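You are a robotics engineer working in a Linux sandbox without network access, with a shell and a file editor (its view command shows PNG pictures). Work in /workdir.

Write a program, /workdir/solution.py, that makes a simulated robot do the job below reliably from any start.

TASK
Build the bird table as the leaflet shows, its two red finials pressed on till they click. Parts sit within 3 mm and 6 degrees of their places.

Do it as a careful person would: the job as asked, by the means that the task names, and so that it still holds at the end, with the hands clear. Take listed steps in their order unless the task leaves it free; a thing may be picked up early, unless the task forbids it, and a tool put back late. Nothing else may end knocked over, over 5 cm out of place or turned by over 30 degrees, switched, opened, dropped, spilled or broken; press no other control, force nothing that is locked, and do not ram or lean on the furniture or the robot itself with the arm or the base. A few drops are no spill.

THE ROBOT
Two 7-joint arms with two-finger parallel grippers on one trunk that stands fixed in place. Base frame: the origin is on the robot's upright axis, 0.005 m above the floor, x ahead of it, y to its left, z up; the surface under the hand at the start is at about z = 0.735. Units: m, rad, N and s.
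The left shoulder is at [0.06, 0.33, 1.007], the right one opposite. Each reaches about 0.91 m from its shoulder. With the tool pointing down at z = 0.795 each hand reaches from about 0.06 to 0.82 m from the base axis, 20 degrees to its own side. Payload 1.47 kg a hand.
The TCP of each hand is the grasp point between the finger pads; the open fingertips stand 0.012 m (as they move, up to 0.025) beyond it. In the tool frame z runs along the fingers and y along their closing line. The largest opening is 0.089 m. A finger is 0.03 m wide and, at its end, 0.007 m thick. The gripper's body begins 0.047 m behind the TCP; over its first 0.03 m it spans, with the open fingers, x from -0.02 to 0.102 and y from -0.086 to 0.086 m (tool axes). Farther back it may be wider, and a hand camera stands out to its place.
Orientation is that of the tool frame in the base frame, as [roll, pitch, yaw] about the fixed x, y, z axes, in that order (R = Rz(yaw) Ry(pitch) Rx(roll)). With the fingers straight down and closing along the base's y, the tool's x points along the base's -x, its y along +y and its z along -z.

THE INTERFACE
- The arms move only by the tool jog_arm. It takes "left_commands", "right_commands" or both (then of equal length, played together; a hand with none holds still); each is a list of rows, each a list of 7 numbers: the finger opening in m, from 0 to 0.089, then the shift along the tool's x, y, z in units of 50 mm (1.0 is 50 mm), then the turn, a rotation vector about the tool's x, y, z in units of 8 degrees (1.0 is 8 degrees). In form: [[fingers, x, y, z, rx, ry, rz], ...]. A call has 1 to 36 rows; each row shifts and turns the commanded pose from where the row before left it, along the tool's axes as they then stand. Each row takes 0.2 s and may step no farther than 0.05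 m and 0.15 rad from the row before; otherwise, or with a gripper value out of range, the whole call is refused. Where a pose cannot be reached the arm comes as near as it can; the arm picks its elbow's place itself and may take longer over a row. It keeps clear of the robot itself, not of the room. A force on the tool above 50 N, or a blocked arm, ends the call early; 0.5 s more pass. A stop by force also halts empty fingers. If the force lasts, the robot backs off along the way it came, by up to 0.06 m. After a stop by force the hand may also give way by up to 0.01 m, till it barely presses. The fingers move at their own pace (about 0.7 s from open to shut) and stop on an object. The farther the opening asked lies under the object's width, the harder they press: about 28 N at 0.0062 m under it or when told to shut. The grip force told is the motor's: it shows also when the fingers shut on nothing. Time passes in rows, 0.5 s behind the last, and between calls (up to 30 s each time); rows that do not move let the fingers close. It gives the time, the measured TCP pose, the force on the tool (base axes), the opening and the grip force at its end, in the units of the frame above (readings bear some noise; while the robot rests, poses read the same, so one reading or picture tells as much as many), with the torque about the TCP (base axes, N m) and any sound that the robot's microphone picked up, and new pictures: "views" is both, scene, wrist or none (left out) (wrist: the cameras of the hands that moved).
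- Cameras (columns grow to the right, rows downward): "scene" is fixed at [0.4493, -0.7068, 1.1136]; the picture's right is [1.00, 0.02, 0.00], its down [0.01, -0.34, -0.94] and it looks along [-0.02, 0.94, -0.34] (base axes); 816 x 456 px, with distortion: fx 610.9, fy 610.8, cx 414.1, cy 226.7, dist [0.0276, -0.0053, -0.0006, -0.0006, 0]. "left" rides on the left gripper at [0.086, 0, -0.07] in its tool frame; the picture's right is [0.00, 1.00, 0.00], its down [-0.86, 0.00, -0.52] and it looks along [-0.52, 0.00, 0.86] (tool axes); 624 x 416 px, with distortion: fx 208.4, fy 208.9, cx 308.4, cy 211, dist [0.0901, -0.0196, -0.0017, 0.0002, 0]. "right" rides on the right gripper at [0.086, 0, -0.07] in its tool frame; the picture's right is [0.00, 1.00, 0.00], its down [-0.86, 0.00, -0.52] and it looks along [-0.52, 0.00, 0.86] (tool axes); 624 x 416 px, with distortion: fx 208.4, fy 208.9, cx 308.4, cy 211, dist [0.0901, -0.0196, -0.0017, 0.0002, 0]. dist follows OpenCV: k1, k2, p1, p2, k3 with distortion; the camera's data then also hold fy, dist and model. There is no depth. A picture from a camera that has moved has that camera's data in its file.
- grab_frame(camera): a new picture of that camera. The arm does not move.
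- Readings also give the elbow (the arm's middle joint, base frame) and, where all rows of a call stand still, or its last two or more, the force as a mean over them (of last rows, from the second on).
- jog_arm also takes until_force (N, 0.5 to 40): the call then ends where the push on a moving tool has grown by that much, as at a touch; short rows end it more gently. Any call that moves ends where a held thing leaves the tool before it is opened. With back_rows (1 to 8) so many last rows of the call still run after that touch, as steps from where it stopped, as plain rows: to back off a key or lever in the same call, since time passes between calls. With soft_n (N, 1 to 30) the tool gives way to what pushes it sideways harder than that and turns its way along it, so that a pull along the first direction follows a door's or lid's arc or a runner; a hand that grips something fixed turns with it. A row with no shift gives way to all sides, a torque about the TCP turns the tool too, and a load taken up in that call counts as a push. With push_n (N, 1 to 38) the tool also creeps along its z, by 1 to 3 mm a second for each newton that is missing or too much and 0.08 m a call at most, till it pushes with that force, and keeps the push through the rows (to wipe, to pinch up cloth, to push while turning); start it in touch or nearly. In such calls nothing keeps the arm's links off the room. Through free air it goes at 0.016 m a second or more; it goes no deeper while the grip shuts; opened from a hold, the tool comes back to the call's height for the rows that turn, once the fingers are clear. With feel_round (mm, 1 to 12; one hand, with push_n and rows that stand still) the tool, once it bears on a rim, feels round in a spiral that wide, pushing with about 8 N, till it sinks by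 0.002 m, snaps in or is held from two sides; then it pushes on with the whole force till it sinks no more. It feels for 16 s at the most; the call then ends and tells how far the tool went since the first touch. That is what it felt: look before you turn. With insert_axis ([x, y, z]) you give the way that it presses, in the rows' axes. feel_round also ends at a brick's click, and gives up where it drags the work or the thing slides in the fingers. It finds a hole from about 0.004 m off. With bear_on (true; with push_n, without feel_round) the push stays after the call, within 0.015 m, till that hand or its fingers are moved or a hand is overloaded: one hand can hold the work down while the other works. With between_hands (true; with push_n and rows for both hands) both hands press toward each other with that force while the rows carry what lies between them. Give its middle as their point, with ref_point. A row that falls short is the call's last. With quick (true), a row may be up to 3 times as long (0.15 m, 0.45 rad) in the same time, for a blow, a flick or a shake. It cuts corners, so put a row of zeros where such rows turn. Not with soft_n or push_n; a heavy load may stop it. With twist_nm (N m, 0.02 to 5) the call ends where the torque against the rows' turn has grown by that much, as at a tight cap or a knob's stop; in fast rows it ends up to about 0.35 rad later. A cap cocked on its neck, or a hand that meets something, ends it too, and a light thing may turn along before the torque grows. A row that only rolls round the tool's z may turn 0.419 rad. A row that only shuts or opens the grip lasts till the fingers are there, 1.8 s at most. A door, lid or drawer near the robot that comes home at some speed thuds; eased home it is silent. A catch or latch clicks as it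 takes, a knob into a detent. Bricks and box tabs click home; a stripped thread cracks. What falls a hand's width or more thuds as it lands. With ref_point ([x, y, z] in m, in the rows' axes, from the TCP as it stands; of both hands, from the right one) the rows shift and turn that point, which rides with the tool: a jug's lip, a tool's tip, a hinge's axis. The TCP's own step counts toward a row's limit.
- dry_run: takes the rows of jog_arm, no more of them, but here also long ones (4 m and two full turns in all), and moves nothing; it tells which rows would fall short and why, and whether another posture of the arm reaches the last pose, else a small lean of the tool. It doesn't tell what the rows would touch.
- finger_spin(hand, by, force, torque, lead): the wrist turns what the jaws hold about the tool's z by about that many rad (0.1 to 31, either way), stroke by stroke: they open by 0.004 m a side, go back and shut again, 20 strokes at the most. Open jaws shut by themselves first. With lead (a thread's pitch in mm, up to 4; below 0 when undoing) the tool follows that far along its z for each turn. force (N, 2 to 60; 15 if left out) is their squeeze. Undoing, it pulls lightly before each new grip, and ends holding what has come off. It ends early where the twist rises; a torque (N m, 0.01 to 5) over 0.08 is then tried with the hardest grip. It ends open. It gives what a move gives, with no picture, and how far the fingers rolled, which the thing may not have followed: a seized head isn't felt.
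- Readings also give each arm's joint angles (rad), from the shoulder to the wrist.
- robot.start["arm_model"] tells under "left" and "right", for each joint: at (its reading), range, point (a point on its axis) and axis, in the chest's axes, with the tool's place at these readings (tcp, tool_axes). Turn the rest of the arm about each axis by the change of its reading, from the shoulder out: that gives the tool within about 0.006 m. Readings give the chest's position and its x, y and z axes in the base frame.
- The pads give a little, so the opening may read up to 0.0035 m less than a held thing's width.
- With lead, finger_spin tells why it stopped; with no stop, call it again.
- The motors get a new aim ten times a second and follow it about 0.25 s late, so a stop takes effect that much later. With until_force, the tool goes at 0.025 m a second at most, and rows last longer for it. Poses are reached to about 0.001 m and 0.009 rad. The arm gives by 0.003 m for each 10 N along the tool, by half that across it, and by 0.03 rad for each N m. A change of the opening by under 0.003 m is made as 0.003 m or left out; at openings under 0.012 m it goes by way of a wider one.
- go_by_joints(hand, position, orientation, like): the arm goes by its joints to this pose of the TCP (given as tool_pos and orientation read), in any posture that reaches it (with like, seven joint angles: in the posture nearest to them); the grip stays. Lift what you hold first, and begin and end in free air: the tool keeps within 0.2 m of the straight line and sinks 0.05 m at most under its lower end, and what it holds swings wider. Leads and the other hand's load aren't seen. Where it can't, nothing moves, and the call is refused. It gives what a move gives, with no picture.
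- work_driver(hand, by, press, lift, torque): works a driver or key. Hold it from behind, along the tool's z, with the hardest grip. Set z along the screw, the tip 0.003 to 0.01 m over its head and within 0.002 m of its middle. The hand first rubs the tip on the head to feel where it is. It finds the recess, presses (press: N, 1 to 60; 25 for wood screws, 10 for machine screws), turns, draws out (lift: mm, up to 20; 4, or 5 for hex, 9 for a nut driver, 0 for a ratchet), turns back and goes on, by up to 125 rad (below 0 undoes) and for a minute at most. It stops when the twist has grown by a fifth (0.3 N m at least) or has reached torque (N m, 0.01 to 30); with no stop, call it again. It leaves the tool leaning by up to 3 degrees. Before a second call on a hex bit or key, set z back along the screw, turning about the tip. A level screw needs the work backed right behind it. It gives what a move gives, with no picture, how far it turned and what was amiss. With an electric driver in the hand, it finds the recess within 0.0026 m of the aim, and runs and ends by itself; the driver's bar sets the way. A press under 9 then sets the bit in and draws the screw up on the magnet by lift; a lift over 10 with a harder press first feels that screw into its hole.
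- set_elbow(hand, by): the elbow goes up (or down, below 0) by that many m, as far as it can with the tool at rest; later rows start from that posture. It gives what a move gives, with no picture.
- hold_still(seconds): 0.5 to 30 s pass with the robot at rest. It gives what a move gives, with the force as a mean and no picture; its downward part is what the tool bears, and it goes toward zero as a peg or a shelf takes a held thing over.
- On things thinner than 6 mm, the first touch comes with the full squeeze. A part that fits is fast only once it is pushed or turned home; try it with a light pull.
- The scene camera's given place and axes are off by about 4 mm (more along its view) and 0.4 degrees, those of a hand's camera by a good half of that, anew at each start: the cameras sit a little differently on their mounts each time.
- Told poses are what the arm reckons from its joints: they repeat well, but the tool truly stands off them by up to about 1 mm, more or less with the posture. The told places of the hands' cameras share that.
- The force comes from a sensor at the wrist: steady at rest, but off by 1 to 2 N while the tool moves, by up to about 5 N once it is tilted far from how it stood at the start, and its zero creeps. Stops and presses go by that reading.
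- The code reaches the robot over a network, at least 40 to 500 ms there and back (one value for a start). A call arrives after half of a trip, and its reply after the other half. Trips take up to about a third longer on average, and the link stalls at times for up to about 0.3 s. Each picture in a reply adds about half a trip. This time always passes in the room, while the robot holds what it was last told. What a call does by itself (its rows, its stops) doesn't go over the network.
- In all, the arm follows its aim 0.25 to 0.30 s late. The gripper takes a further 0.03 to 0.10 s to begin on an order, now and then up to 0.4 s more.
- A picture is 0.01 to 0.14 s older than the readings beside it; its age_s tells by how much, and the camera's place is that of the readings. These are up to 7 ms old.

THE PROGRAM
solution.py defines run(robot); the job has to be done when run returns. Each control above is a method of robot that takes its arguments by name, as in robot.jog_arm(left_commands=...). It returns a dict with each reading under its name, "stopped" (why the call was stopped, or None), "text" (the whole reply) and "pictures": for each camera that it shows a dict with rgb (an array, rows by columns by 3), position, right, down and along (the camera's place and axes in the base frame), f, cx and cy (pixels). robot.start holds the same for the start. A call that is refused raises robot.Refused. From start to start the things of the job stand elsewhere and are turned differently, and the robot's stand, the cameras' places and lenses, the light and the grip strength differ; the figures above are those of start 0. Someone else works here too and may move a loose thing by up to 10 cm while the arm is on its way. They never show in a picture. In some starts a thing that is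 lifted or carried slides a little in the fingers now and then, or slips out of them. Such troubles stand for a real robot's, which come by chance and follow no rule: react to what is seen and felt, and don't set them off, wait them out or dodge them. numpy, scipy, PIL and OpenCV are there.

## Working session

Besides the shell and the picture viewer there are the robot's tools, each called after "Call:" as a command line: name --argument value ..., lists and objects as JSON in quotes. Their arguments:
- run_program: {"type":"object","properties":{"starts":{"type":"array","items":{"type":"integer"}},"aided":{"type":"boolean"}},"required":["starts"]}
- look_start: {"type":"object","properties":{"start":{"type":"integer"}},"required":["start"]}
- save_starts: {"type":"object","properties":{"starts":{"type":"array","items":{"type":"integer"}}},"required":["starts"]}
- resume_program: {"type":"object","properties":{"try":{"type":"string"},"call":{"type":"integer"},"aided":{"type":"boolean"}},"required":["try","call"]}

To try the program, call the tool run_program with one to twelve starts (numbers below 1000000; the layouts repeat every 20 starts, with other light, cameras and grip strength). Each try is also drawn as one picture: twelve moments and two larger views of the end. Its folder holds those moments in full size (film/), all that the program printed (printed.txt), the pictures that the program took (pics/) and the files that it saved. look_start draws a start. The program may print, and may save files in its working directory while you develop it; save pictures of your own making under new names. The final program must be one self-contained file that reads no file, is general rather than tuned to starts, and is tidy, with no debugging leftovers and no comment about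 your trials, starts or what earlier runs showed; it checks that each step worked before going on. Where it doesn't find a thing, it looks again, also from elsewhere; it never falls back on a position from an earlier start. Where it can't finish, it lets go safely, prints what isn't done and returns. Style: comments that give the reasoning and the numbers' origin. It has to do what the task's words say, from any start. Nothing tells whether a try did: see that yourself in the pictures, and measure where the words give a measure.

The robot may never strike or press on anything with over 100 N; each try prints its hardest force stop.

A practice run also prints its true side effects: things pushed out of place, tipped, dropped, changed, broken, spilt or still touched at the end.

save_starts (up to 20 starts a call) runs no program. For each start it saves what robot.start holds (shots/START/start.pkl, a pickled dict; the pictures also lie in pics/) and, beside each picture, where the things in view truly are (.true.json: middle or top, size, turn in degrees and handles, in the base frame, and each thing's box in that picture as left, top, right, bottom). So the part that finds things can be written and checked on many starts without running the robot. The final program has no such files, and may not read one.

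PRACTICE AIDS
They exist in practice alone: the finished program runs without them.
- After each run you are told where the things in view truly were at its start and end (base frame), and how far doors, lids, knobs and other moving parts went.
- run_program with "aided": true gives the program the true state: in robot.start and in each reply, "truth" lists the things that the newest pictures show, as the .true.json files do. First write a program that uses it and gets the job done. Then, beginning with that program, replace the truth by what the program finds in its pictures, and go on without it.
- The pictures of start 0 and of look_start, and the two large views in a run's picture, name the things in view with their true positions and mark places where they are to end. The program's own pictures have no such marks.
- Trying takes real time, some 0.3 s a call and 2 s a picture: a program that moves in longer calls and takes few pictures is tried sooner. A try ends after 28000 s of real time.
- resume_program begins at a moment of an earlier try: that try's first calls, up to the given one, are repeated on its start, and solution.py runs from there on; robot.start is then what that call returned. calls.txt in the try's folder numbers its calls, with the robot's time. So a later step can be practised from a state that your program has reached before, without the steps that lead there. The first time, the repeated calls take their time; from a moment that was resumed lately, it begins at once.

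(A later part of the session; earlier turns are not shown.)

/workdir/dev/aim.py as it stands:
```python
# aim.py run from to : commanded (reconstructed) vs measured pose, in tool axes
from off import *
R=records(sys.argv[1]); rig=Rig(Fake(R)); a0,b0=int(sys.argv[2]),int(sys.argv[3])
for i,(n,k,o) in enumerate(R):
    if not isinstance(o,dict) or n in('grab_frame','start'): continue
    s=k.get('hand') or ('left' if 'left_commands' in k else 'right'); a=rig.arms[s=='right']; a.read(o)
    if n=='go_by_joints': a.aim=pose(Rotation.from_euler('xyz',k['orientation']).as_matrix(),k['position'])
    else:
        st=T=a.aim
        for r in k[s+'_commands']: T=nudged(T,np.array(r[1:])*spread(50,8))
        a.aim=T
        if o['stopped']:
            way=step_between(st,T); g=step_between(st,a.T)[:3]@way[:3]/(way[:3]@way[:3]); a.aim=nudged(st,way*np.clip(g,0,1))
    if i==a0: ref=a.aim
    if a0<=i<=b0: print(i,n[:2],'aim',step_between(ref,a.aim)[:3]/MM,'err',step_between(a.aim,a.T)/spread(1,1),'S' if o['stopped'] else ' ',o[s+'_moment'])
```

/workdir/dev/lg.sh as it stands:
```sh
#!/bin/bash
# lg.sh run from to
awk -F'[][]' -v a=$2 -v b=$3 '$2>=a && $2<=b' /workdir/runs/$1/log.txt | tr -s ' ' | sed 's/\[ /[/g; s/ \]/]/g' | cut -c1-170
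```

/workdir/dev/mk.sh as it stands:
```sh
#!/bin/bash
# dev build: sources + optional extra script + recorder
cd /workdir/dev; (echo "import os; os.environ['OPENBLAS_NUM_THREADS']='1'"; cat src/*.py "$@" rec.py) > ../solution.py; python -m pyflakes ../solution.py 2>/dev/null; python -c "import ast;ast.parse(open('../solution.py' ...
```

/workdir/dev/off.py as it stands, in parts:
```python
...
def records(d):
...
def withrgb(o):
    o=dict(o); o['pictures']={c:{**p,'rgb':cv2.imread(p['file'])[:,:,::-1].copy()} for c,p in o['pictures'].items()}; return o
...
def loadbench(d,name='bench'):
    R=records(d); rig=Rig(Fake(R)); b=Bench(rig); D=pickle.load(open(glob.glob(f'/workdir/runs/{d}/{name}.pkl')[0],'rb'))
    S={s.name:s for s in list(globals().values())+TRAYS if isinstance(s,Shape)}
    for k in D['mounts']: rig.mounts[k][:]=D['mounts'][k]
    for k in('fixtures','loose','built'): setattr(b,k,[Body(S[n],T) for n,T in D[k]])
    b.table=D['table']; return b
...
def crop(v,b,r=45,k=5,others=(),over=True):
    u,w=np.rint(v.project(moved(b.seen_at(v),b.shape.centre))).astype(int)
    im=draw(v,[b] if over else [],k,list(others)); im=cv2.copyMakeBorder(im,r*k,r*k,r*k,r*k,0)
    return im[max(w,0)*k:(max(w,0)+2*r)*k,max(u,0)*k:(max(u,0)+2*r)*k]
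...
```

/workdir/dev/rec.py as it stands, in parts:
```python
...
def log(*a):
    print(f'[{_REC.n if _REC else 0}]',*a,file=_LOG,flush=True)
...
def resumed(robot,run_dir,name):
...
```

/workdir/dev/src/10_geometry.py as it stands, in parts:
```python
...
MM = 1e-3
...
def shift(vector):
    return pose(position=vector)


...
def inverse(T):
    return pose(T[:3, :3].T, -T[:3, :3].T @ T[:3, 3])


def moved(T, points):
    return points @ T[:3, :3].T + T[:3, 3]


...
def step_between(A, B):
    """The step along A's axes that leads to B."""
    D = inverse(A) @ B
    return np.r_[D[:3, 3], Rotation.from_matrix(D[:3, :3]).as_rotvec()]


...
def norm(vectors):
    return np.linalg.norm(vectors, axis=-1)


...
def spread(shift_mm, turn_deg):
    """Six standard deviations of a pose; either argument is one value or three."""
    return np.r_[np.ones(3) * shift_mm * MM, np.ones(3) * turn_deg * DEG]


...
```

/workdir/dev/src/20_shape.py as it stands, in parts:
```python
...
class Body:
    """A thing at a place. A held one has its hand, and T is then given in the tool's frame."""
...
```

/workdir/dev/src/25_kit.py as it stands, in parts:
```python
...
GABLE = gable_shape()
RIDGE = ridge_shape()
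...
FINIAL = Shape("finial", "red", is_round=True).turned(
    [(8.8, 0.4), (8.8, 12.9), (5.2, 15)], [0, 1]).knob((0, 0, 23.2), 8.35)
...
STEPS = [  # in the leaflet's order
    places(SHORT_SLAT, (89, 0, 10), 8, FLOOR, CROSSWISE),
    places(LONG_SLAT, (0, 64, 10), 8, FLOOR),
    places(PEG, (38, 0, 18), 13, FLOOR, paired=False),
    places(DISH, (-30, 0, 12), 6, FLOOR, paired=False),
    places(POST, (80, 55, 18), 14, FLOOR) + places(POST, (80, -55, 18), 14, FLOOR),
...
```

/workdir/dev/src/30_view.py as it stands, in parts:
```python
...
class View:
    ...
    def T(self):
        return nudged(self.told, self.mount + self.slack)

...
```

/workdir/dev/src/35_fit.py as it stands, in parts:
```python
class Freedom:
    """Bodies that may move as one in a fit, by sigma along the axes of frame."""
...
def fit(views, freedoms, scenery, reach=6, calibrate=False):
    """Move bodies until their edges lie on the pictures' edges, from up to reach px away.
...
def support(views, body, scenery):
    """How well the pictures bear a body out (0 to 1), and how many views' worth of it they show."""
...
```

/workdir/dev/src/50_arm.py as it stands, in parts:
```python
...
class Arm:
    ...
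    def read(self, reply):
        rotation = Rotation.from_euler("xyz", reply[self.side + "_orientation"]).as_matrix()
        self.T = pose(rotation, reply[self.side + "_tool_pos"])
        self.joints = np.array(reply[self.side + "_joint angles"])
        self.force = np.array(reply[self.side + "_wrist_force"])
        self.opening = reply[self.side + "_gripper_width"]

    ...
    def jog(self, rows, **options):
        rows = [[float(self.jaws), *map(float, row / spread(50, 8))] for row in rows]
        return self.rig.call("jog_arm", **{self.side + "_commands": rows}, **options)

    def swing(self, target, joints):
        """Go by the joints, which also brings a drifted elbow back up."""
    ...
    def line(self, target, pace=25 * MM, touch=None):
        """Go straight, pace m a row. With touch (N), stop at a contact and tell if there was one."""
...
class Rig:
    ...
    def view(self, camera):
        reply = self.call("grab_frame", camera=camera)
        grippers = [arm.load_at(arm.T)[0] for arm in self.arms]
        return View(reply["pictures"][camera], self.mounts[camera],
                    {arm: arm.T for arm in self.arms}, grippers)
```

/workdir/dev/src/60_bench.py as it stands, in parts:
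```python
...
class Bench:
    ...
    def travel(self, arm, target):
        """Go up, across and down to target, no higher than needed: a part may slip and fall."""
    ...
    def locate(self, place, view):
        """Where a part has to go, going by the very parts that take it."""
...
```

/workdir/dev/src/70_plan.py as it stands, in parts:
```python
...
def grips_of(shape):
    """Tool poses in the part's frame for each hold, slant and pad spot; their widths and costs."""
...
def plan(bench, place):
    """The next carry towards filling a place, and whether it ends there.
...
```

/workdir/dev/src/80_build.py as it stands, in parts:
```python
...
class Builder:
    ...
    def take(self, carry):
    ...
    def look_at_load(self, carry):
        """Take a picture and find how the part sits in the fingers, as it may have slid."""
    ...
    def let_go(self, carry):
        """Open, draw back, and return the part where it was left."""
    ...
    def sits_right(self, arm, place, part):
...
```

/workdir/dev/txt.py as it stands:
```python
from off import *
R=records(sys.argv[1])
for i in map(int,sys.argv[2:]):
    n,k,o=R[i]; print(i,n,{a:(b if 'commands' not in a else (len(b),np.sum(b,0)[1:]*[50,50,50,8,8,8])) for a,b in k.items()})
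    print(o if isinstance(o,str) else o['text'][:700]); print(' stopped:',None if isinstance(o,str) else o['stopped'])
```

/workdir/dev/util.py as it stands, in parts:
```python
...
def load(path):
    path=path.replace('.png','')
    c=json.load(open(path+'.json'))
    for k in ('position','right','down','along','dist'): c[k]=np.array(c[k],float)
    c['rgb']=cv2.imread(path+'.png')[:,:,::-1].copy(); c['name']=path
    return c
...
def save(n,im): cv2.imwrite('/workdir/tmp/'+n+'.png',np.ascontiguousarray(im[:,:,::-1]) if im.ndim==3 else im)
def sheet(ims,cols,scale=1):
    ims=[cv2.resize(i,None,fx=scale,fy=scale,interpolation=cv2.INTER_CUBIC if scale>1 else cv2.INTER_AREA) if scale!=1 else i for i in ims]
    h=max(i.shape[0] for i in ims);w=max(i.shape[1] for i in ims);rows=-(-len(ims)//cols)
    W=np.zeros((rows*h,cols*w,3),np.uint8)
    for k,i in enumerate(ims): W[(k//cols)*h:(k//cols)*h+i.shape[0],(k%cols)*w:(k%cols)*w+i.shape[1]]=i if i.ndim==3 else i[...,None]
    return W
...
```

```bash
cd /workdir; grep -v -E "mates|confirm" runs/015_start72/log.txt | tr -s ' ' | sed 's/\[ /[/g; s/ \]/]/g; s/in hand \([0-9.]*\) \[[^]]*\]/\1/' | grep -v -E "^(chest|right|left_)"| cut -c1-150
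```

```text
[9] gripped 0.1 [0.36 0.61 0.25 0.06 -0.3 -0.] [-0.3 0.6 2.3]
[11] 0.74 loose 0.75 [-0.03 0.16 -0.14 -0.03 0.06 0.14] 8.0
[15] 0.67 loose 0.72 [-0.01 -0.29 -1.47 -0.03 -0.53 -0.18] 8.0
[15] floor [-0.1 0.05 -0.04 -0.01 0.01 -0.01] [0.89 0.71]
[18] 0.78 loose 0.79 [-0.34 0.21 0.09 0.01 -0.39 0.24] 8.0
[18] floor [0.01 -0.16 0.01 0.01 0.01 0.02] [0.87 0.6]
[21] map (-6, 0) True [-5.88 -0.5 6.93]
[24] map (-4, 0) True [-4.01 -0.63 6.73]
[27] map (-3, 0) True [-3.01 -0.01 6.84]
[30] map (-2, 0) True [-1.35 -0.14 5.64]
[33] map (-1.3, 0) False [-0.95 -0.22 2.34]
[36] map (-0.6, 0) False [-0.83 -0.29 3.14]
[39] map (0, 0) True [-0.23 -0.11 6.04]
[42] map (0.6, 0) True [0.58 -0.6 6.54]
[45] map (1.3, 0) True [1.63 0.11 7.24]
[48] map (2, 0) True [2.22 -0.28 7.44]
[51] map (3, 0) True [2.75 -0.38 7.24]
[54] map (4, 0) True [4.24 -0.68 7.04]
[57] map (6, 0) True [5.92 0.07 7.05]
[60] map (0, -4) True [0.26 -4.15 7.14]
[63] map (0, -3) True [0.16 -3.15 6.94]
[66] map (0, -2) True [0.03 -2.06 6.94]
[69] map (0, -1.3) True [-0.2 -1.9 7.14]
[72] map (0, -0.6) True [0.19 -0.64 6.34]
[75] map (0, 0.6) True [0.16 -0.07 6.44]
[78] map (0, 1.3) True [0.45 1.4 6.94]
[81] map (0, 2) True [-0.1 1.71 6.64]
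[84] map (0, 3) True [0.23 2.59 6.84]
[87] map (0, 4) True [0.4 3.75 7.14]
[90] 0.78 loose 0.8 [-0.3 -0.03 -0.35 -0.07 -0.15 0.1] 8.0
[90] floor [-0.45 -0.08 0.02 0.01 0.01 -0.06] [0.88 0.61]
[93] TRY A (1.5, 0) True [2.27 0.15 6.22] [0. 0.5 0.7]
[96] 0.76 loose 0.77 [0.03 -0.2 0. -0.08 0.39 -0.15] 8.0
[96] floor [0.24 -0.01 -0.03 0. 0.01 -0.] [0.87 0.62]
[99] TRY A (-1.5, 0) False [-1.18 -0.23 -0.75] [-1.2 0.5 4.]
[102] 0.74 loose 0.77 [-0.54 -0.08 0.18 -0.05 0.35 -0.09] 8.0
[102] floor [-0.56 0.2 -0.08 -0. 0. -0.13] [0.88 0.62]
[105] TRY A (0, 1.2) True [0.11 0.64 5.83] [-0.2 -0.2 0.3]
[108] 0.73 loose 0.74 [-0.19 -0.14 0.23 -0.06 0.34 -0.08] 8.0
[108] floor [0.2 -0.19 0.05 0.01 0.01 0.04] [0.87 0.62]
[111] 39]
left joints allow a turn about the tool's z of: [3.84, -3.665]
stopped in row 10 (left hand): the force on the tool changed by as much as was asked; the commanded pose now lies on the row's line, as far along as t
[111] TRY B (1.5, 0) stopped in row 10 (left hand): the force on the tool changed by as much as was asked; the commanded pose now lies on the row's li
[114] 0.77 loose 0.78 [-0.24 -0.07 0.13 -0. 0.3 0.05] 8.0
[114] floor [-0.03 -0.03 -0.02 0. 0. 0.01] [0.88 0.62]
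[117] gripper_width: 0.0888
left joints allow a turn about the tool's z of: [3.84, -3.665]
[117] TRY B (-1.5, 0) None [-1.4 -0.09 -1.08] [-1.2 0.2 4.4]
[120] 0.76 loose 0.77 [-0.12 -0.08 -0.36 -0.05 0.03 -0.08] 8.0
[120] floor [-0.43 0.1 0. 0.01 0.01 -0.21] [0.88 0.62]
[123] 39]
left joints allow a turn about the tool's z of: [3.84, -3.665]
stopped in row 11 (left hand): the force on the tool changed by as much as was asked; the commanded pose now lies on the row's line, as far along as t
[123] TRY B (0, 1.2) stopped in row 11 (left hand): the force on the tool changed by as much as was asked; the commanded pose now lies on the row's li
[126] 0.73 loose 0.77 [0.56 -0.04 -2.1 -0.1 3.13 -0.03] 8.0
[126] floor [0.02 -0.14 -0.02 -0. 0.01 -0.] [0.88 0.62]
[129] wiggled [1.38 -0.05 3.52] [0. -0.1 0.1]
[130] TRY D (1.5, 0) False [1.82 -0.04 -0.98] [-0.9 0.6 4.]
[133] 0.69 loose 0.78 [0.38 -0.18 -3.04 -0.01 3.14 -0.14] 8.0
[133] SLID
[133] floor [1.73 -0.39 -0.05 -0. -0. 0.1] [0.88 0.62]
[136] wiggled [-1.44 -0.01 3.97] [0.4 -0.1 0.]
[137] TRY D (-1.5, 0) False [-1.17 -0.02 -1.03] [-0.8 0.6 3.8]
[140] 0.72 loose 0.8 [1.1 -0.05 2.21 -0.1 4.76 -0.04] 8.0
[140] floor [-0.94 0.09 -0.04 0. 0. -0.25] [0.9 0.61]
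[143] wiggled [0.18 0.97 3.65] [-0.2 -0.5 -0.1]
[144] TRY D (0, 1.2) False [0.51 1.05 -1.15] [-0.7 0.3 3.6]
[147] 0.76 loose 0.78 [-0.04 -0.06 -0.49 -0.11 -0.27 -0.05] 8.0
[147] floor [0.6 0.72 0.08 0.01 0.01 0.23] [0.9 0.62]
[150] C [1.82 0.98 6.68]
[157] wall 328 in calls 326 cpu 4
```

```bash
cd /workdir/dev; cat > exB.py <<'E'
def run(robot):
  B=resumed(robot,'012_start72','bench14'); bench=B.bench; rig=B.rig
  for place in STEPS[7]+STEPS[8]+STEPS[9]+STEPS[10][:1]:
    carry,final=plan(bench,place); log('PLAN',place.shape.name,final)
    if not final: return
    B.take(carry); arm=carry.arm
    twin=inverse(bench.built[0].T @ place.T) @ carry.goal
    goal=bench.built[0].T@place.T
    tool_for=lambda aside,above: goal @ shift(np.r_[aside, place.depth + above]) @ twin @ inverse(arm.held.T)
    offset=lambda:(inverse(goal) @ arm.T @ arm.held.T @ inverse(twin))[:3, 3]/MM
    bench.travel(arm,tool_for((0,0),0.02)); goal=bench.locate(place,B.look_at_load(carry)); rig.view('scene')
    H=arm.held.T
    def look():
        nonlocal goal
        arm.swing(tool_for((0,0),0.008),arm.joints); v=B.look_at_load(carry); arm.held.T=H; goal=bench.locate(place,v); rig.view('scene')
    down=lambda f:arm.line(shift(goal[:3,2]*(-6-offset()[2])*MM)@arm.aim,0.8*MM,f)
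    trials=[((0,1.2),0),((1.5,0),0),((-1.5,-1.2),0),((0,-1.2),4),((-1.5,0),4),((1.5,1.2),4),((0,0),0)]
    if place.shape is not RIDGE: trials=[((0,1.5),0),((1.5,0),0),((-1.5,-1.2),4)]
    for k,(xy,uf) in enumerate(trials):
        look(); arm.line(tool_for(np.array(xy)*MM,2*MM)); f0=arm.force; down(2); log('TRY',xy,uf,offset())
        for radius in 1.2,1.2,2,2,3,3:
            if offset()[2]<2+3*(place.shape is FINIAL): break
            A=arm.aim; sp=lambda i:min(i/28,(35-i)/6,1)*radius*MM*np.r_[np.cos(i*0.8),np.sin(i*0.8)]
            if uf: arm.line(shift(-goal[:3,2]*2*MM)@A)
            P=[shift(goal[:3,:3]@np.r_[sp(i),-2*MM*(1 if uf else min(1,(i+1)/4))])@A for i in range(36)]
            r=arm.jog([step_between(p,q) for p,q in zip([arm.aim]+P,P)],**({'until_force':uf} if uf else {})); arm.aim=arm.T if r['stopped'] else P[-1]
            o=offset(); f=arm.force-f0; down(2); log('  wiggled',radius,(r['stopped'] or '')[8:18],o,f,offset())
        if k<len(trials)-1: arm.line(shift(goal[:3,2]*(place.depth+(8-offset()[2])*MM))@arm.aim,3*MM)
    part=B.let_go(carry); B.sits_right(arm,place,part); rig.view('scene')
    bench.loose.remove(part); bench.built.append(Body(place.shape, bench.built[0].T @ place.T))
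E
./mk.sh exB.py
```

```text
(no output)
```

Call:
resume_program --try "012_start72" --call 434

```text
start 72: the program ran to its end; ended at 843 s after 34 calls; force stops 0; side effects: bird ridge is still touched; picture: runs/016_start72/film.png
truly, at the start (base frame, m): bird table floor middle [0.573, 0.258, 0.752], turned 79.0 degrees; long rim slat middle [0.356, 0.009, 0.769], turned -82.0 degrees; short rim slat middle [0.376, -0.127, 0.769], turned -82.0 degrees; long rim slat middle [0.399, 0.015, 0.769], turned -82.0 degrees; short rim slat middle [0.438, -0.088, 0.769], turned -174.0 degrees; blue seed dish middle [0.501, -0.168, 0.767], turned -14.0 degrees; apple peg middle [0.565, -0.155, 0.79], turned -82.0 degrees; turned post middle [0.325, 0.384, 0.82], turned -82.0 degrees; turned post middle [0.394, 0.394, 0.82], turned -82.0 degrees; turned post middle [0.463, 0.404, 0.82], turned -82.0 degrees; turned post middle [0.533, 0.414, 0.82], turned -82.0 degrees; wall plate beam middle [0.546, 0.004, 0.762], turned -82.0 degrees; bird table gable middle [0.445, 0.011, 0.776], turned 8.0 degrees; green roof panel middle [0.31, 0.543, 0.764], turned -82.0 degrees; wall plate beam middle [0.596, 0.011, 0.762], turned -82.0 degrees; bird table gable middle [0.494, 0.019, 0.776], turned 8.0 degrees
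truly, at the end (base frame, m): bird table floor middle [0.575, 0.255, 0.752], turned 79.0 degrees; long rim slat middle [0.512, 0.267, 0.768], turned -100.0 degrees; short rim slat middle [0.559, 0.168, 0.768], turned -11.0 degrees; long rim slat middle [0.638, 0.244, 0.768], turned 79.0 degrees; short rim slat middle [0.591, 0.343, 0.768], turned -10.0 degrees; blue seed dish middle [0.57, 0.225, 0.769], turned 66.0 degrees; apple peg middle [0.582, 0.293, 0.783], turned 88.0 degrees; turned post middle [0.506, 0.187, 0.812], turned 13.0 degrees; turned post middle [0.644, 0.324, 0.812], turned -48.0 degrees; turned post middle [0.614, 0.167, 0.812], turned 133.0 degrees; turned post middle [0.535, 0.344, 0.812], turned -48.0 degrees; wall plate beam middle [0.629, 0.245, 0.859], turned 79.0 degrees; bird table gable middle [0.589, 0.334, 0.888], turned 80.0 degrees; green roof panel middle [0.31, 0.543, 0.764], turned -82.0 degrees; wall plate beam middle [0.521, 0.265, 0.859], turned -101.0 degrees; bird table gable middle [0.56, 0.177, 0.888], turned 80.0 degrees
EXC Setback('the left arm fell short')
```

```bash
cd /workdir; grep -v -E "mates|confirm|gripped" runs/016_start72/log.txt | tr -s ' ' | sed 's/\[ /[/g; s/ \]/]/g; s/in hand \([0-9.]*\) \[[^]]*\]/\1/; s/\(floor \[[^ ]* [^ ]*\).*/\1/; s/\([0-9]\.[0-9]\)[0-9]\([] ]\)/\1\2/3g' | cut -c1-110
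```

```text
[0] PLAN ridge beam True
[11] 0.76 loose 0.8 [1.09 0.3 -1.4 -0.2 -0.1 -0.0] 14.0
[15] 0.68 loose 0.68 [1.4 0.1 0.2 -0.1 -0.2 0.0] 14.0
[15] floor [0.07 0.41
[18] 0.69 loose 0.71 [1.5 0.2 0.3 -0.0 -0.1 0.0] 14.0
[18] floor [-0.25 -0.17
[21] TRY (0, 1.2) 0 [0.13 0.52 14.5]
[23] wiggled 1.2 [0.11 0.47 14.5] [0.3 -0.5 3.7] [0.1 0.6 14.4]
[25] wiggled 1.2 [0.01 0.46 14.4] [0. -0.4 3.7] [0.0 0.5 14.4]
[27] wiggled 2 [0.01 0.49 14.5] [0.3 -0.2 3.8] [0.0 0.5 14.4]
[29] wiggled 2 [-0.18 0.45 14.5] [0.1 0.7 3.6] [-0.0 0.5 14.4]
[31] wiggled 3 [-0.12 0.67 14.5] [0.2 -0.2 3.4] [0.0 0.9 14.6]
[33] wiggled 3 [0.32 1.02 14.6] [0.7 -0.7 3.5] [0.2 0.9 14.5]
[34] Traceback (most recent call last):
 File "solution.py", line 1748, in run
 try: _run(_REC)
 ~~~~^^^^^^
 File "solution.py", line 1714, in run
 if k<len(trials)-1: arm.line(shift(goal[:3,2]*(place.depth+(8-offset()[2])*MM))@arm.aim,3*MM)
 ~~~~~~~~^^^^^^^^^^^^^^^^^^^^^^^^^^^^^^^^^^^^^^^^^^^^^^^^^^^^^^^^^^^^^^^^^
 File "solution.py", line 1064, in line
 raise Setback(f"the {self.side} arm fell short")
<run_path>.Setback: the left arm fell short

[34] wall 318 in calls 316 cpu 3
```

```bash
cd /workdir/dev; python aim.py 016_start72 17 34; python txt.py 016_start72 34 | head -12; python - <<'E'
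import sys; sys.argv=['']
from off import *
R=records('016_start72'); ims=[]
for i in (15,18):
    im=cv2.imread(R[i][2]['pictures']['left']['file'])[:,:,::-1][0:330,150:470]; ims.append(cv2.resize(im,None,fx=2,fy=2,interpolation=cv2.INTER_CUBIC))
for f in R[19][2]['pictures']['scene']['file'],sorted(glob.glob('/workdir/runs/016_start72/film/*'))[-1]:
    im=cv2.imread(f)[:,:,::-1]; print(im.shape); im=im[100:265,400:560]; ims.append(cv2.resize(im,None,fx=4,fy=4,interpolation=cv2.INTER_CUBIC))
save('a',sheet(ims,2,1))
E
```

```text
17 go aim [0. 0. 0.] err [ 0.38 -0.03 -0.14 -0.07 -0.11  0.07]   [0.02, 0.08, -0.02]
20 jo aim [0.09 1.49 6.14] err [ 0.15  0.17 -0.69 -0.09 -0.12  0.06]   [-0.02, 0.1, -0.01]
21 jo aim [ 0.04  1.54 14.55] err [-0.02 -0.81  0.01 -0.2  -0.18  0.06] S [0.02, 0.06, 0.01]
22 jo aim [ 0.03  1.55 16.55] err [ 0.01 -0.72 -2.    0.02 -0.17  0.06]   [-0.02, 0.1, 0.01]
23 jo aim [ 0.03  1.55 16.55] err [ 0.01 -0.72 -1.9  -0.2  -0.17  0.17] S [0.04, 0.07, -0.01]
24 jo aim [ 0.01  1.56 18.55] err [ 0.12 -0.75 -3.89  0.02 -0.17  0.06]   [0.01, 0.09, 0.0]
25 jo aim [ 0.01  1.56 18.55] err [ 0.1  -0.85 -3.89 -0.2  -0.23  0.06] S [0.04, 0.08, 0.01]
26 jo aim [ 0.    1.58 20.55] err [ 0.13 -0.77 -5.99 -0.03 -0.17  0.12]   [-0.01, 0.1, -0.02]
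27 jo aim [ 0.    1.58 20.55] err [ 0.11 -0.86 -5.89 -0.2  -0.18  0.06] S [0.01, 0.1, -0.01]
28 jo aim [-0.01  1.59 22.55] err [ 0.34 -0.82 -7.99 -0.03 -0.18  0.06]   [0.0, 0.09, -0.03]
29 jo aim [-0.01  1.59 22.55] err [ 0.24 -0.8  -7.89 -0.2  -0.18  0.06] S [-0.01, 0.03, -0.01]
30 jo aim [-0.02  1.6  24.55] err [ 0.29 -0.61 -9.99 -0.03 -0.17  0.17]   [0.01, 0.05, -0.04]
31 jo aim [-0.02  1.6  24.55] err [  0.13  -0.38 -10.1   -0.09  -0.23   0.17] S [0.02, 0.02, -0.03]
32 jo aim [-0.04  1.62 26.55] err [ -0.13  -0.24 -12.1    0.02  -0.17   0.17]   [0.07, 0.08, -0.03]
33 jo aim [-0.04  1.62 26.55] err [ -0.07  -0.46 -12.    -0.2   -0.17   0.17] S [0.04, 0.08, -0.03]
34 jo aim [ 0.05  1.52 12.14] err [ -0.2    0.57 -12.1   -0.09  -0.06   0.06]   [-0.02, 0.04, -0.01]
34 jog_arm {'left_commands': (5, array([  0.09,  -0.1 , -14.41,   0.  ,   0.  ,   0.  ]))}
clock: 843.0
left_tool_pos: [0.5728, 0.2551, 0.9539]
left_orientation: [-3.136, -0.004, -1.754]
left_wrist_force: [0.3, 0.0, -1.2]
left_moment: [-0.02, 0.04, -0.01]
left_gripper_width: 0.014
left_finger_force: 18.3
left_joint angles: [0.15, 0.168, -0.007, 1.874, 0.005, 1.094, -1.614]
left_elbow: [0.16, 0.315, 1.2871]
right_tool_pos: [0.3301, -0.5492, 1.0701]
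right_orientation: [3.14, -0.004, -1.573]
(456, 816, 3)
(400, 640, 3)
```

View /workdir/tmp/a.png

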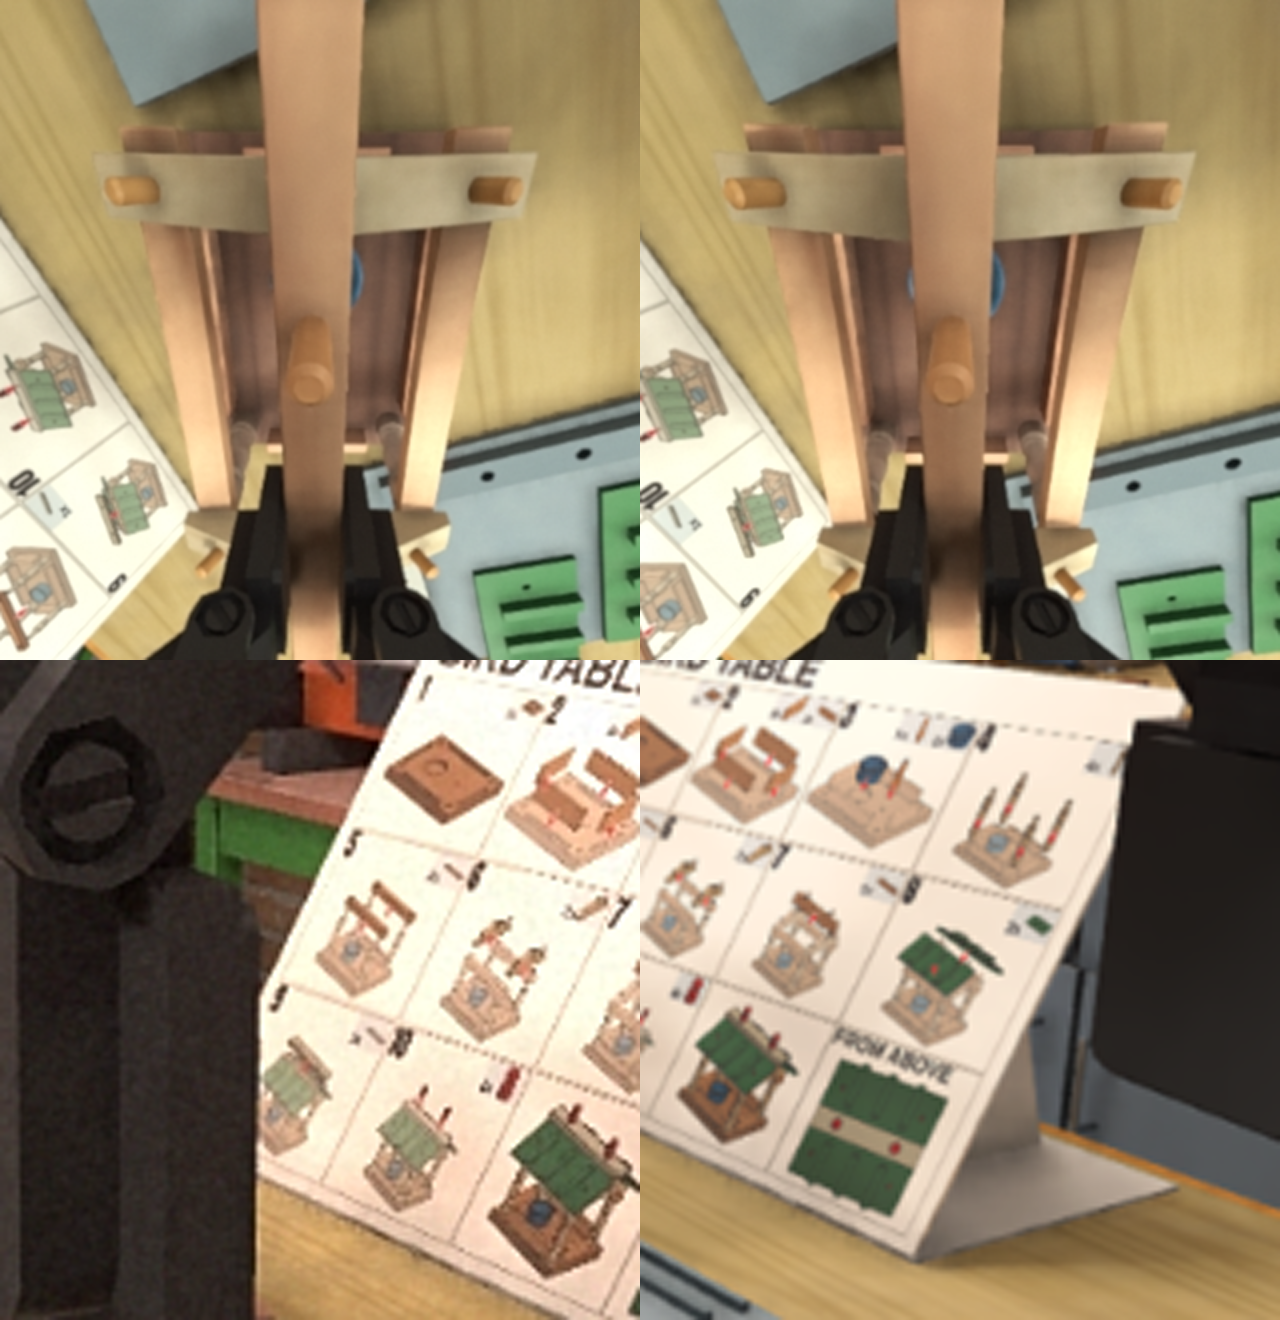

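```bash
cd /workdir/dev; python - <<'E'
import sys; sys.argv=['']
from off import *
for r,nm,ns in (('012_start72','bench14',[450,452,466,480]),('012_start66','bench14',[393,395,409]),('012_start67','bench14',[487,489]),('012_start70','bench14',[378,380]),('012_start62','bench14',[397,399])):
    R=records(r); b=loadbench(r,nm); rig=b.rig
    for n in ns:
        for a in rig.arms: a.read(R[n-1][2])
        c=R[n][1]['camera']; rig.robot.grab_frame=lambda camera: withrgb(R[n][2]); v=rig.view(c); arm=rig.arms[c=='right']
        G=b.built[0].T@STEPS[7][0].T
        g=grips_of(RIDGE)[0]; cand=[(norm(step_between(G@shift(Z*h)@tw@x,arm.T)/spread(1,1)),i) for tw in RIDGE.twins for h in(0.046,0.027) for i,x in enumerate(g)]
        held=Body(RIDGE,inverse(g[min(cand)[1]]),arm); arm.held=held
        fit([v],[Freedom([held],spread(1,1))],[],4)
        fit([v],[Freedom(b.built,spread((3,3,.1),(.03,.03,2)))],b.scenery,6)
        G=b.built[0].T@STEPS[7][0].T
        gs=[Body(x.shape,x.T) for x in b.built if x.shape is GABLE]; oth=gs+[x for x in b.scenery if x.shape is not GABLE]
        fit([v],[Freedom([x],spread((1.5,1.5,.2),(.1,.1,1))) for x in gs],oth,4)
        gs.sort(key=lambda x:norm(x.centre-v.T[:3,3]))
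        H=arm.T@held.T
        print(r[-2:],n,[(moved(inverse(G),x.T[:3,3])[:2]/MM,moved(inverse(H),x.T[:3,3])[:2]/MM,round(float(support([v],x,oth)[0]),2)) for x in gs])
        arm.held=None
P=[pickle.load(open(f,'rb'))['pictures']['scene'] for f in sorted(glob.glob('/workdir/shots/*/start.pkl'))]
print(np.array([np.r_[p['position'],p['along'],p['f']/1000] for p in P]))
E
```

```text
72 450 [(array([-79.95,  -0.15]), array([-79.08,  -0.56]), 0.73), (array([80.09,  0.34]), array([80.96, -0.78]), 0.69)]
72 452 [(array([-79.97,  -0.2 ]), array([-80.75,   0.11]), 0.73), (array([80.39,  0.47]), array([79.61,  0.  ]), 0.63)]
72 466 [(array([-79.97,  -0.23]), array([-80.35,  -0.44]), 0.73), (array([80.46,  0.26]), array([80.08, -0.38]), 0.62)]
72 480 [(array([-79.94,  -0.12]), array([-80.49,   1.11]), 0.72), (array([80.32, -0.06]), array([79.78,  0.94]), 0.63)]
66 393 [(array([-79.93,  -0.13]), array([-80.78,   0.19]), 0.78), (array([79.9 ,  0.14]), array([79.05,  0.37]), 0.66)]
66 395 [(array([-79.94,  -0.17]), array([-79.69,   0.61]), 0.78), (array([79.97,  0.3 ]), array([80.23,  0.76]), 0.64)]
66 409 [(array([-79.95,  -0.13]), array([-80.25,   0.34]), 0.73), (array([80.31,  0.2 ]), array([80.02,  0.49]), 0.63)]
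67 487 [(array([-79.87,  -0.11]), array([-81.08,   0.35]), 0.84), (array([79.44,  0.32]), array([78.22,  1.32]), 0.67)]
67 489 [(array([-79.94,  -0.21]), array([-81.18,  -0.21]), 0.83), (array([79.82,  0.31]), array([78.58,  0.75]), 0.59)]
70 378 [(array([-80.04,   0.45]), array([-78.48,   0.35]), 0.75), (array([79.9 ,  0.17]), array([81.45,  0.25]), 0.68)]
70 380 [(array([-80.09,   0.39]), array([-79.4 ,  -0.26]), 0.78), (array([79.94,  0.11]), array([80.63, -0.32]), 0.75)]
62 397 [(array([-80.03,  -0.  ]), array([-80.7 ,  -0.41]), 0.8), (array([80.04,  0.06]), array([79.34, -0.02]), 0.69)]
62 399 [(array([-80.03,  -0.07]), array([-80.21,  -0.09]), 0.79), (array([80.47,  0.11]), array([80.28,  0.36]), 0.71)]
[[ 0.45 -0.71  1.11 -0.02  0.94 -0.34  0.61]
 [ 0.44 -0.74  1.21  0.01  0.9  -0.44  0.61]
 [ 0.23  1.09  1.31  0.34 -0.8  -0.49  0.58]
 [-0.11  0.86  1.09  0.7  -0.68 -0.22  0.61]
 [ 0.22 -0.69  1.19  0.32  0.86 -0.39  0.61]
 [-0.22  1.03  1.27  0.71 -0.57 -0.42  0.61]
 [ 0.18  1.27  1.23  0.27 -0.92 -0.28  0.61]
 [-0.16  1.08  1.31  0.62 -0.62 -0.48  0.61]
 [ 0.1  -0.71  1.16  0.4   0.85 -0.34  0.61]
 [ 0.14 -0.71  1.19  0.51  0.77 -0.38  0.61]
 [ 0.11  1.06  1.14  0.38 -0.87 -0.32  0.61]
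 [ 0.23 -0.77  1.08  0.35  0.91 -0.23  0.61]
 [ 0.32  1.13  1.07  0.21 -0.94 -0.26  0.61]
 [ 0.4   1.06  1.22  0.1  -0.89 -0.44  0.54]
 [ 0.72  1.06  1.12 -0.04 -0.96 -0.29  0.61]
 [ 0.31  1.25  1.12  0.26 -0.92 -0.3   0.59]
 [-0.1   0.98  1.14  0.63 -0.71 -0.32  0.61]
 [ 0.22 -0.83  1.25  0.31  0.84 -0.45  0.57]
 [ 0.07  0.92  1.14  0.49 -0.82 -0.29  0.61]
 [ 0.11  0.97  1.2   0.47 -0.81 -0.35  0.61]]
```

```bash
cd /workdir/dev; ./lg.sh 012_start65 60 77; ./lg.sh 012_start69 440 500 | tail -12; ./lg.sh 012_start72 507 530; python - <<'E'
import sys; sys.argv=['']
from off import *
ims=[]
for r,nm in (('012_start65','short slat'),('012_start69','gable'),('012_start72','ridge beam')):
    R=records(r); b=loadbench(r,'stuck'); rig=b.rig
    ns=[i for i,(n,k,o) in enumerate(R) if n=='grab_frame' and k['camera']!='scene'][-3:]
    p=[x for x in b.loose if x.shape.name==nm][-1]
    for n in ns:
        for a in rig.arms: a.read(R[n-1][2])
        c=R[n][1]['camera']; rig.robot.grab_frame=lambda camera: withrgb(R[n][2]); v=rig.view(c)
        ims.append(crop(v,p,110,2,b.bodies))
save('a',sheet(ims,3,1))
E
```

```text
[60] gripped 0.3 [0.27 -0.1 0.14 0.22 -0.15 0.36] [-0.4 -0.2 -0.2]
[62] in hand 0.73 [0.08 0.18 0. 0.12 -0.17 0.11] loose 0.75 [-1.01 0.13 2.05 0.1 7.45 0.18] 8.2
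[64] STOPPED stopped (left hand): the held thing left the tool; the commanded pose is now the measured one
[66] LOST 0.0
[66] SETBACK a short slat has moved
[76] found 0.52 short slat [454.66 37.44 772.5] [-4.54 -0.54 99.31]
[76] SETBACK no hand can get at a short slat
[76] SETBACK no hand can get at a short slat
[76] SETBACK no hand can get at a short slat
[77] wall 424 in calls 144 cpu 63
[440] found 0.68 gable [552.37 -99.51 761.11] [-90.33 0.11 -151.34]
[440] SETBACK no hand can get at a gable
[440] SETBACK no hand can get at a gable
[440] SETBACK no hand can get at a gable
[441] wall 1164 in calls 847 cpu 91
[511] in hand 0.72 [-0.18 -0.05 -0. 0.03 0.01 0.02] loose 0.78 [-2.35 -0.01 -0.33 -0.35 -0.4 0.01] 14.0
[515] SETBACK the ridge beam does not go in
[515] PLAN ridge beam left True 0.4 [0, 0] [-0. 0. 35.46]
[518] confirm 0.23 ridge beam [645.21 13.61 785.96] [-0.67 0.12 98.7]
[518] rival 0.28 ridge beam [635.09 81.12 783.41] [-2.33 2.65 92.06]
[518] SETBACK a ridge beam has moved
[529] found 0.69 ridge beam [613.74 10.2 763.45] [100.87 0.02 -81.51]
[529] SETBACK no hand can get at a ridge beam
[529] SETBACK no hand can get at a ridge beam
[530] wall 1578 in calls 1277 cpu 86
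```

View /workdir/tmp/a.png

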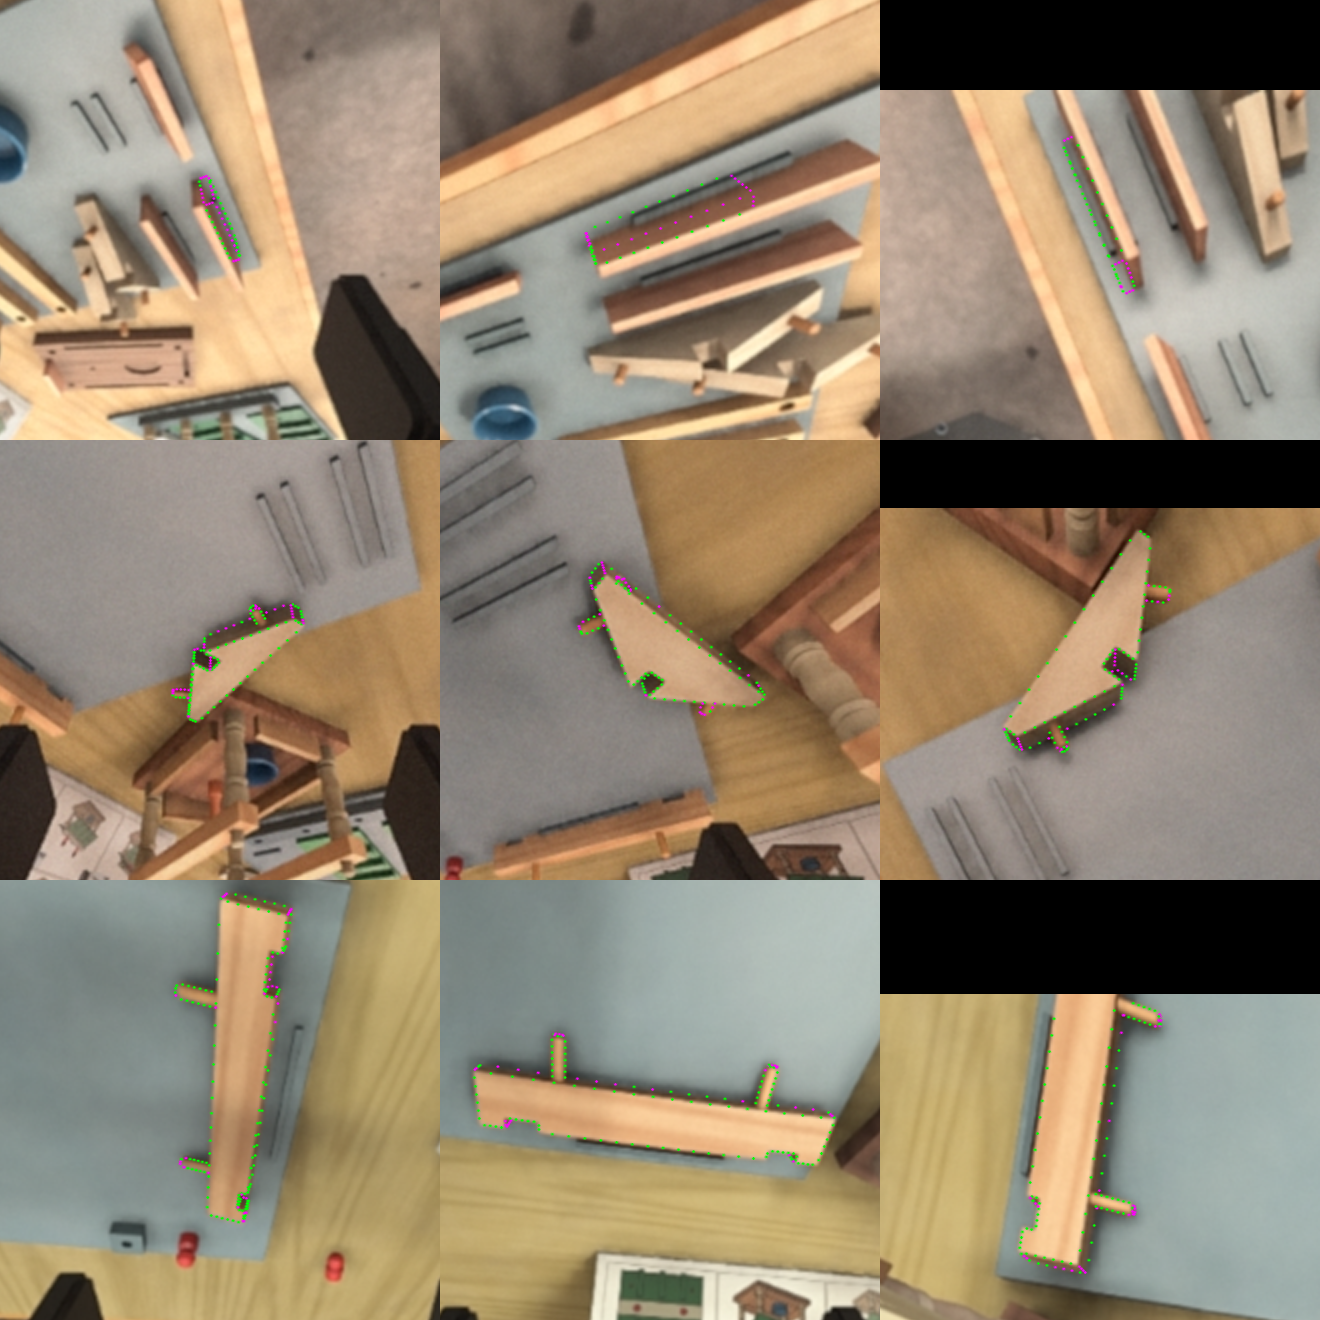

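```bash
cd /workdir/dev; ./lg.sh 012_start68 30 92 | grep "short slat"; ./lg.sh 012_start71 30 190 | grep -E "seed dish|table"; cat >> off.py <<'E'
def viewat(R,b,n):
    rig=b.rig; m=n
    while 'left_tool_pos' not in R[m][2]: m-=1
    for a in rig.arms: a.read(R[m][2])
    rig.robot.grab_frame=lambda camera: withrgb(R[n][2]); v=rig.view(R[n][1]['camera']); v.n=n; return v
E
python - <<'E'
import sys; sys.argv=['']
from off import *
ims=[]
for r,nm,bn,ns in (('012_start68','short slat','stuck',[83,85,92]),('012_start71','seed dish','stuck',[193,195,199]),('012_start62','seed dish','bench5',[180,183,198])):
    R=records(r); b=loadbench(r,bn)
    p=[x for x in b.loose if x.shape.name==nm][-1]
    for n in ns:
        while R[n][0]!='grab_frame': n-=1
        if n==198 and r[-1]=='2': b=loadbench(r,'bench6'); p=b.built[-1]
        v=viewat(R,b,n); ims.append(crop(v,p,80,3,b.bodies)); print(n,support([v],p,b.bodies))
save('a',sheet(ims,3,1))
E
```

```text
[30] found 0.67 short slat [381.89 -257.39 758.02] [0.35 0.81 76.66]
[30] found 0.63 short slat [340.02 -247.36 758.35] [-0.39 0.89 76.77]
[30] PLAN short slat left True 1.2 [15, 14] [-4.47 0. 40.68]
[35] confirm 0.8 short slat [383.46 -256.16 759.22] [-0.94 -0.44 -103.75]
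[38] confirm 0.79 short slat [383.91 -256.51 759.13] [-0.84 -0.48 -103.61]
[56] TAPS short slat 3 -0.6
[59] PLAN short slat left True 0.5 [0, 0] [-0. 0. 37.27]
[64] confirm 0.72 short slat [342.04 -246.33 759.25] [0.13 0.73 76.48]
[64] rival 0.8 short slat [342.54 -244.42 756.14] [-0.29 -1.34 76.48]
[64] SETBACK a short slat has moved
[74] found 0.7 short slat [340.3 -247.28 759.02] [0.4 0.21 76.51]
[74] PLAN short slat left True 0.5 [0, 0] [-0. 0. 37.27]
[78] confirm 0.76 short slat [342.08 -246.43 759.04] [0.4 0.1 76.67]
[78] rival 0.84 short slat [342.63 -244.51 756.24] [-0.27 -2.66 76.55]
[78] SETBACK a short slat has moved
[88] found 0.7 short slat [340.14 -247.36 758.99] [0.71 0.59 76.39]
[88] PLAN short slat left True 0.5 [0, 0] [-0. 0. 37.27]
[92] confirm 0.76 short slat [342.09 -246.43 759.03] [0.72 0.48 76.76]
[92] rival 0.84 short slat [342.63 -244.58 756.44] [-0.05 -2.12 76.67]
[92] SETBACK a short slat has moved
[32] found 0.61 seed dish [546.47 -295.24 775.87] [-0.01 -0. -0.02]
[32] table 0.7502359563761507 {'scene': array([-2.22, -2.31, 0.29, 0.29, -0.07, -0.09]), 'left': array([3.71, -1.21, 2.99, -0.13, 0.35, -0.09]), 'right': array([0.24, 1.3
[66] confirm 0.46 seed dish [547.03 -294.53 775.32] [-0.03 -0. -0.04]
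[155] PLAN seed dish right True 0.4 [0, 0] [-0. 0. 33.54]
[160] confirm 0.01 seed dish [545. -295.23 775.32] [-0.02 0.02 44.97]
[160] rival 0.54 seed dish [570.67 -240.59 775.89] [-0.02 0.02 0.02]
[160] SETBACK a seed dish has moved
[170] found 0.66 seed dish [571.07 -240.39 774.88] [0. -0.01 -0.07]
[170] PLAN seed dish right True 0.4 [0, 0] [-0. 0. 33.54]
[173] confirm 0.49 seed dish [571.56 -240.27 774.88] [-0. -0.01 44.92]
[173] rival 0.61 seed dish [573.96 -239.33 772.27] [-0. -0.01 0.13]
[173] SETBACK a seed dish has moved
[183] found 0.63 seed dish [570.98 -240.57 774.91] [-0. -0.01 0.05]
[183] PLAN seed dish right True 0.4 [0, 0] [-0. 0. 33.54]
[186] confirm 0.48 seed dish [571.22 -239.98 774.91] [-0.01 -0. 45.04]
[186] rival 0.62 seed dish [573.74 -239.05 772.43] [-0. -0. 0.05]
[186] SETBACK a seed dish has moved
83 (np.float64(0.5126878178021772), np.float64(1.0))
85 (np.float64(0.3433387294371097), np.float64(0.8771929824561403))
92 (np.float64(0.6850660058501268), np.float64(1.0))
193 (np.float64(0.5233351456905607), np.float64(1.0))
195 (np.float64(0.6420981127834592), np.float64(1.0))
199 (np.float64(0.4460063307168874), np.float64(1.0))
180 (np.float64(0.33363188885001754), np.float64(1.0))
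183 (np.float64(0.3261739381979679), np.float64(1.0))
198 (np.float64(0.692361235669327), np.float64(0.7755102040816326))
```

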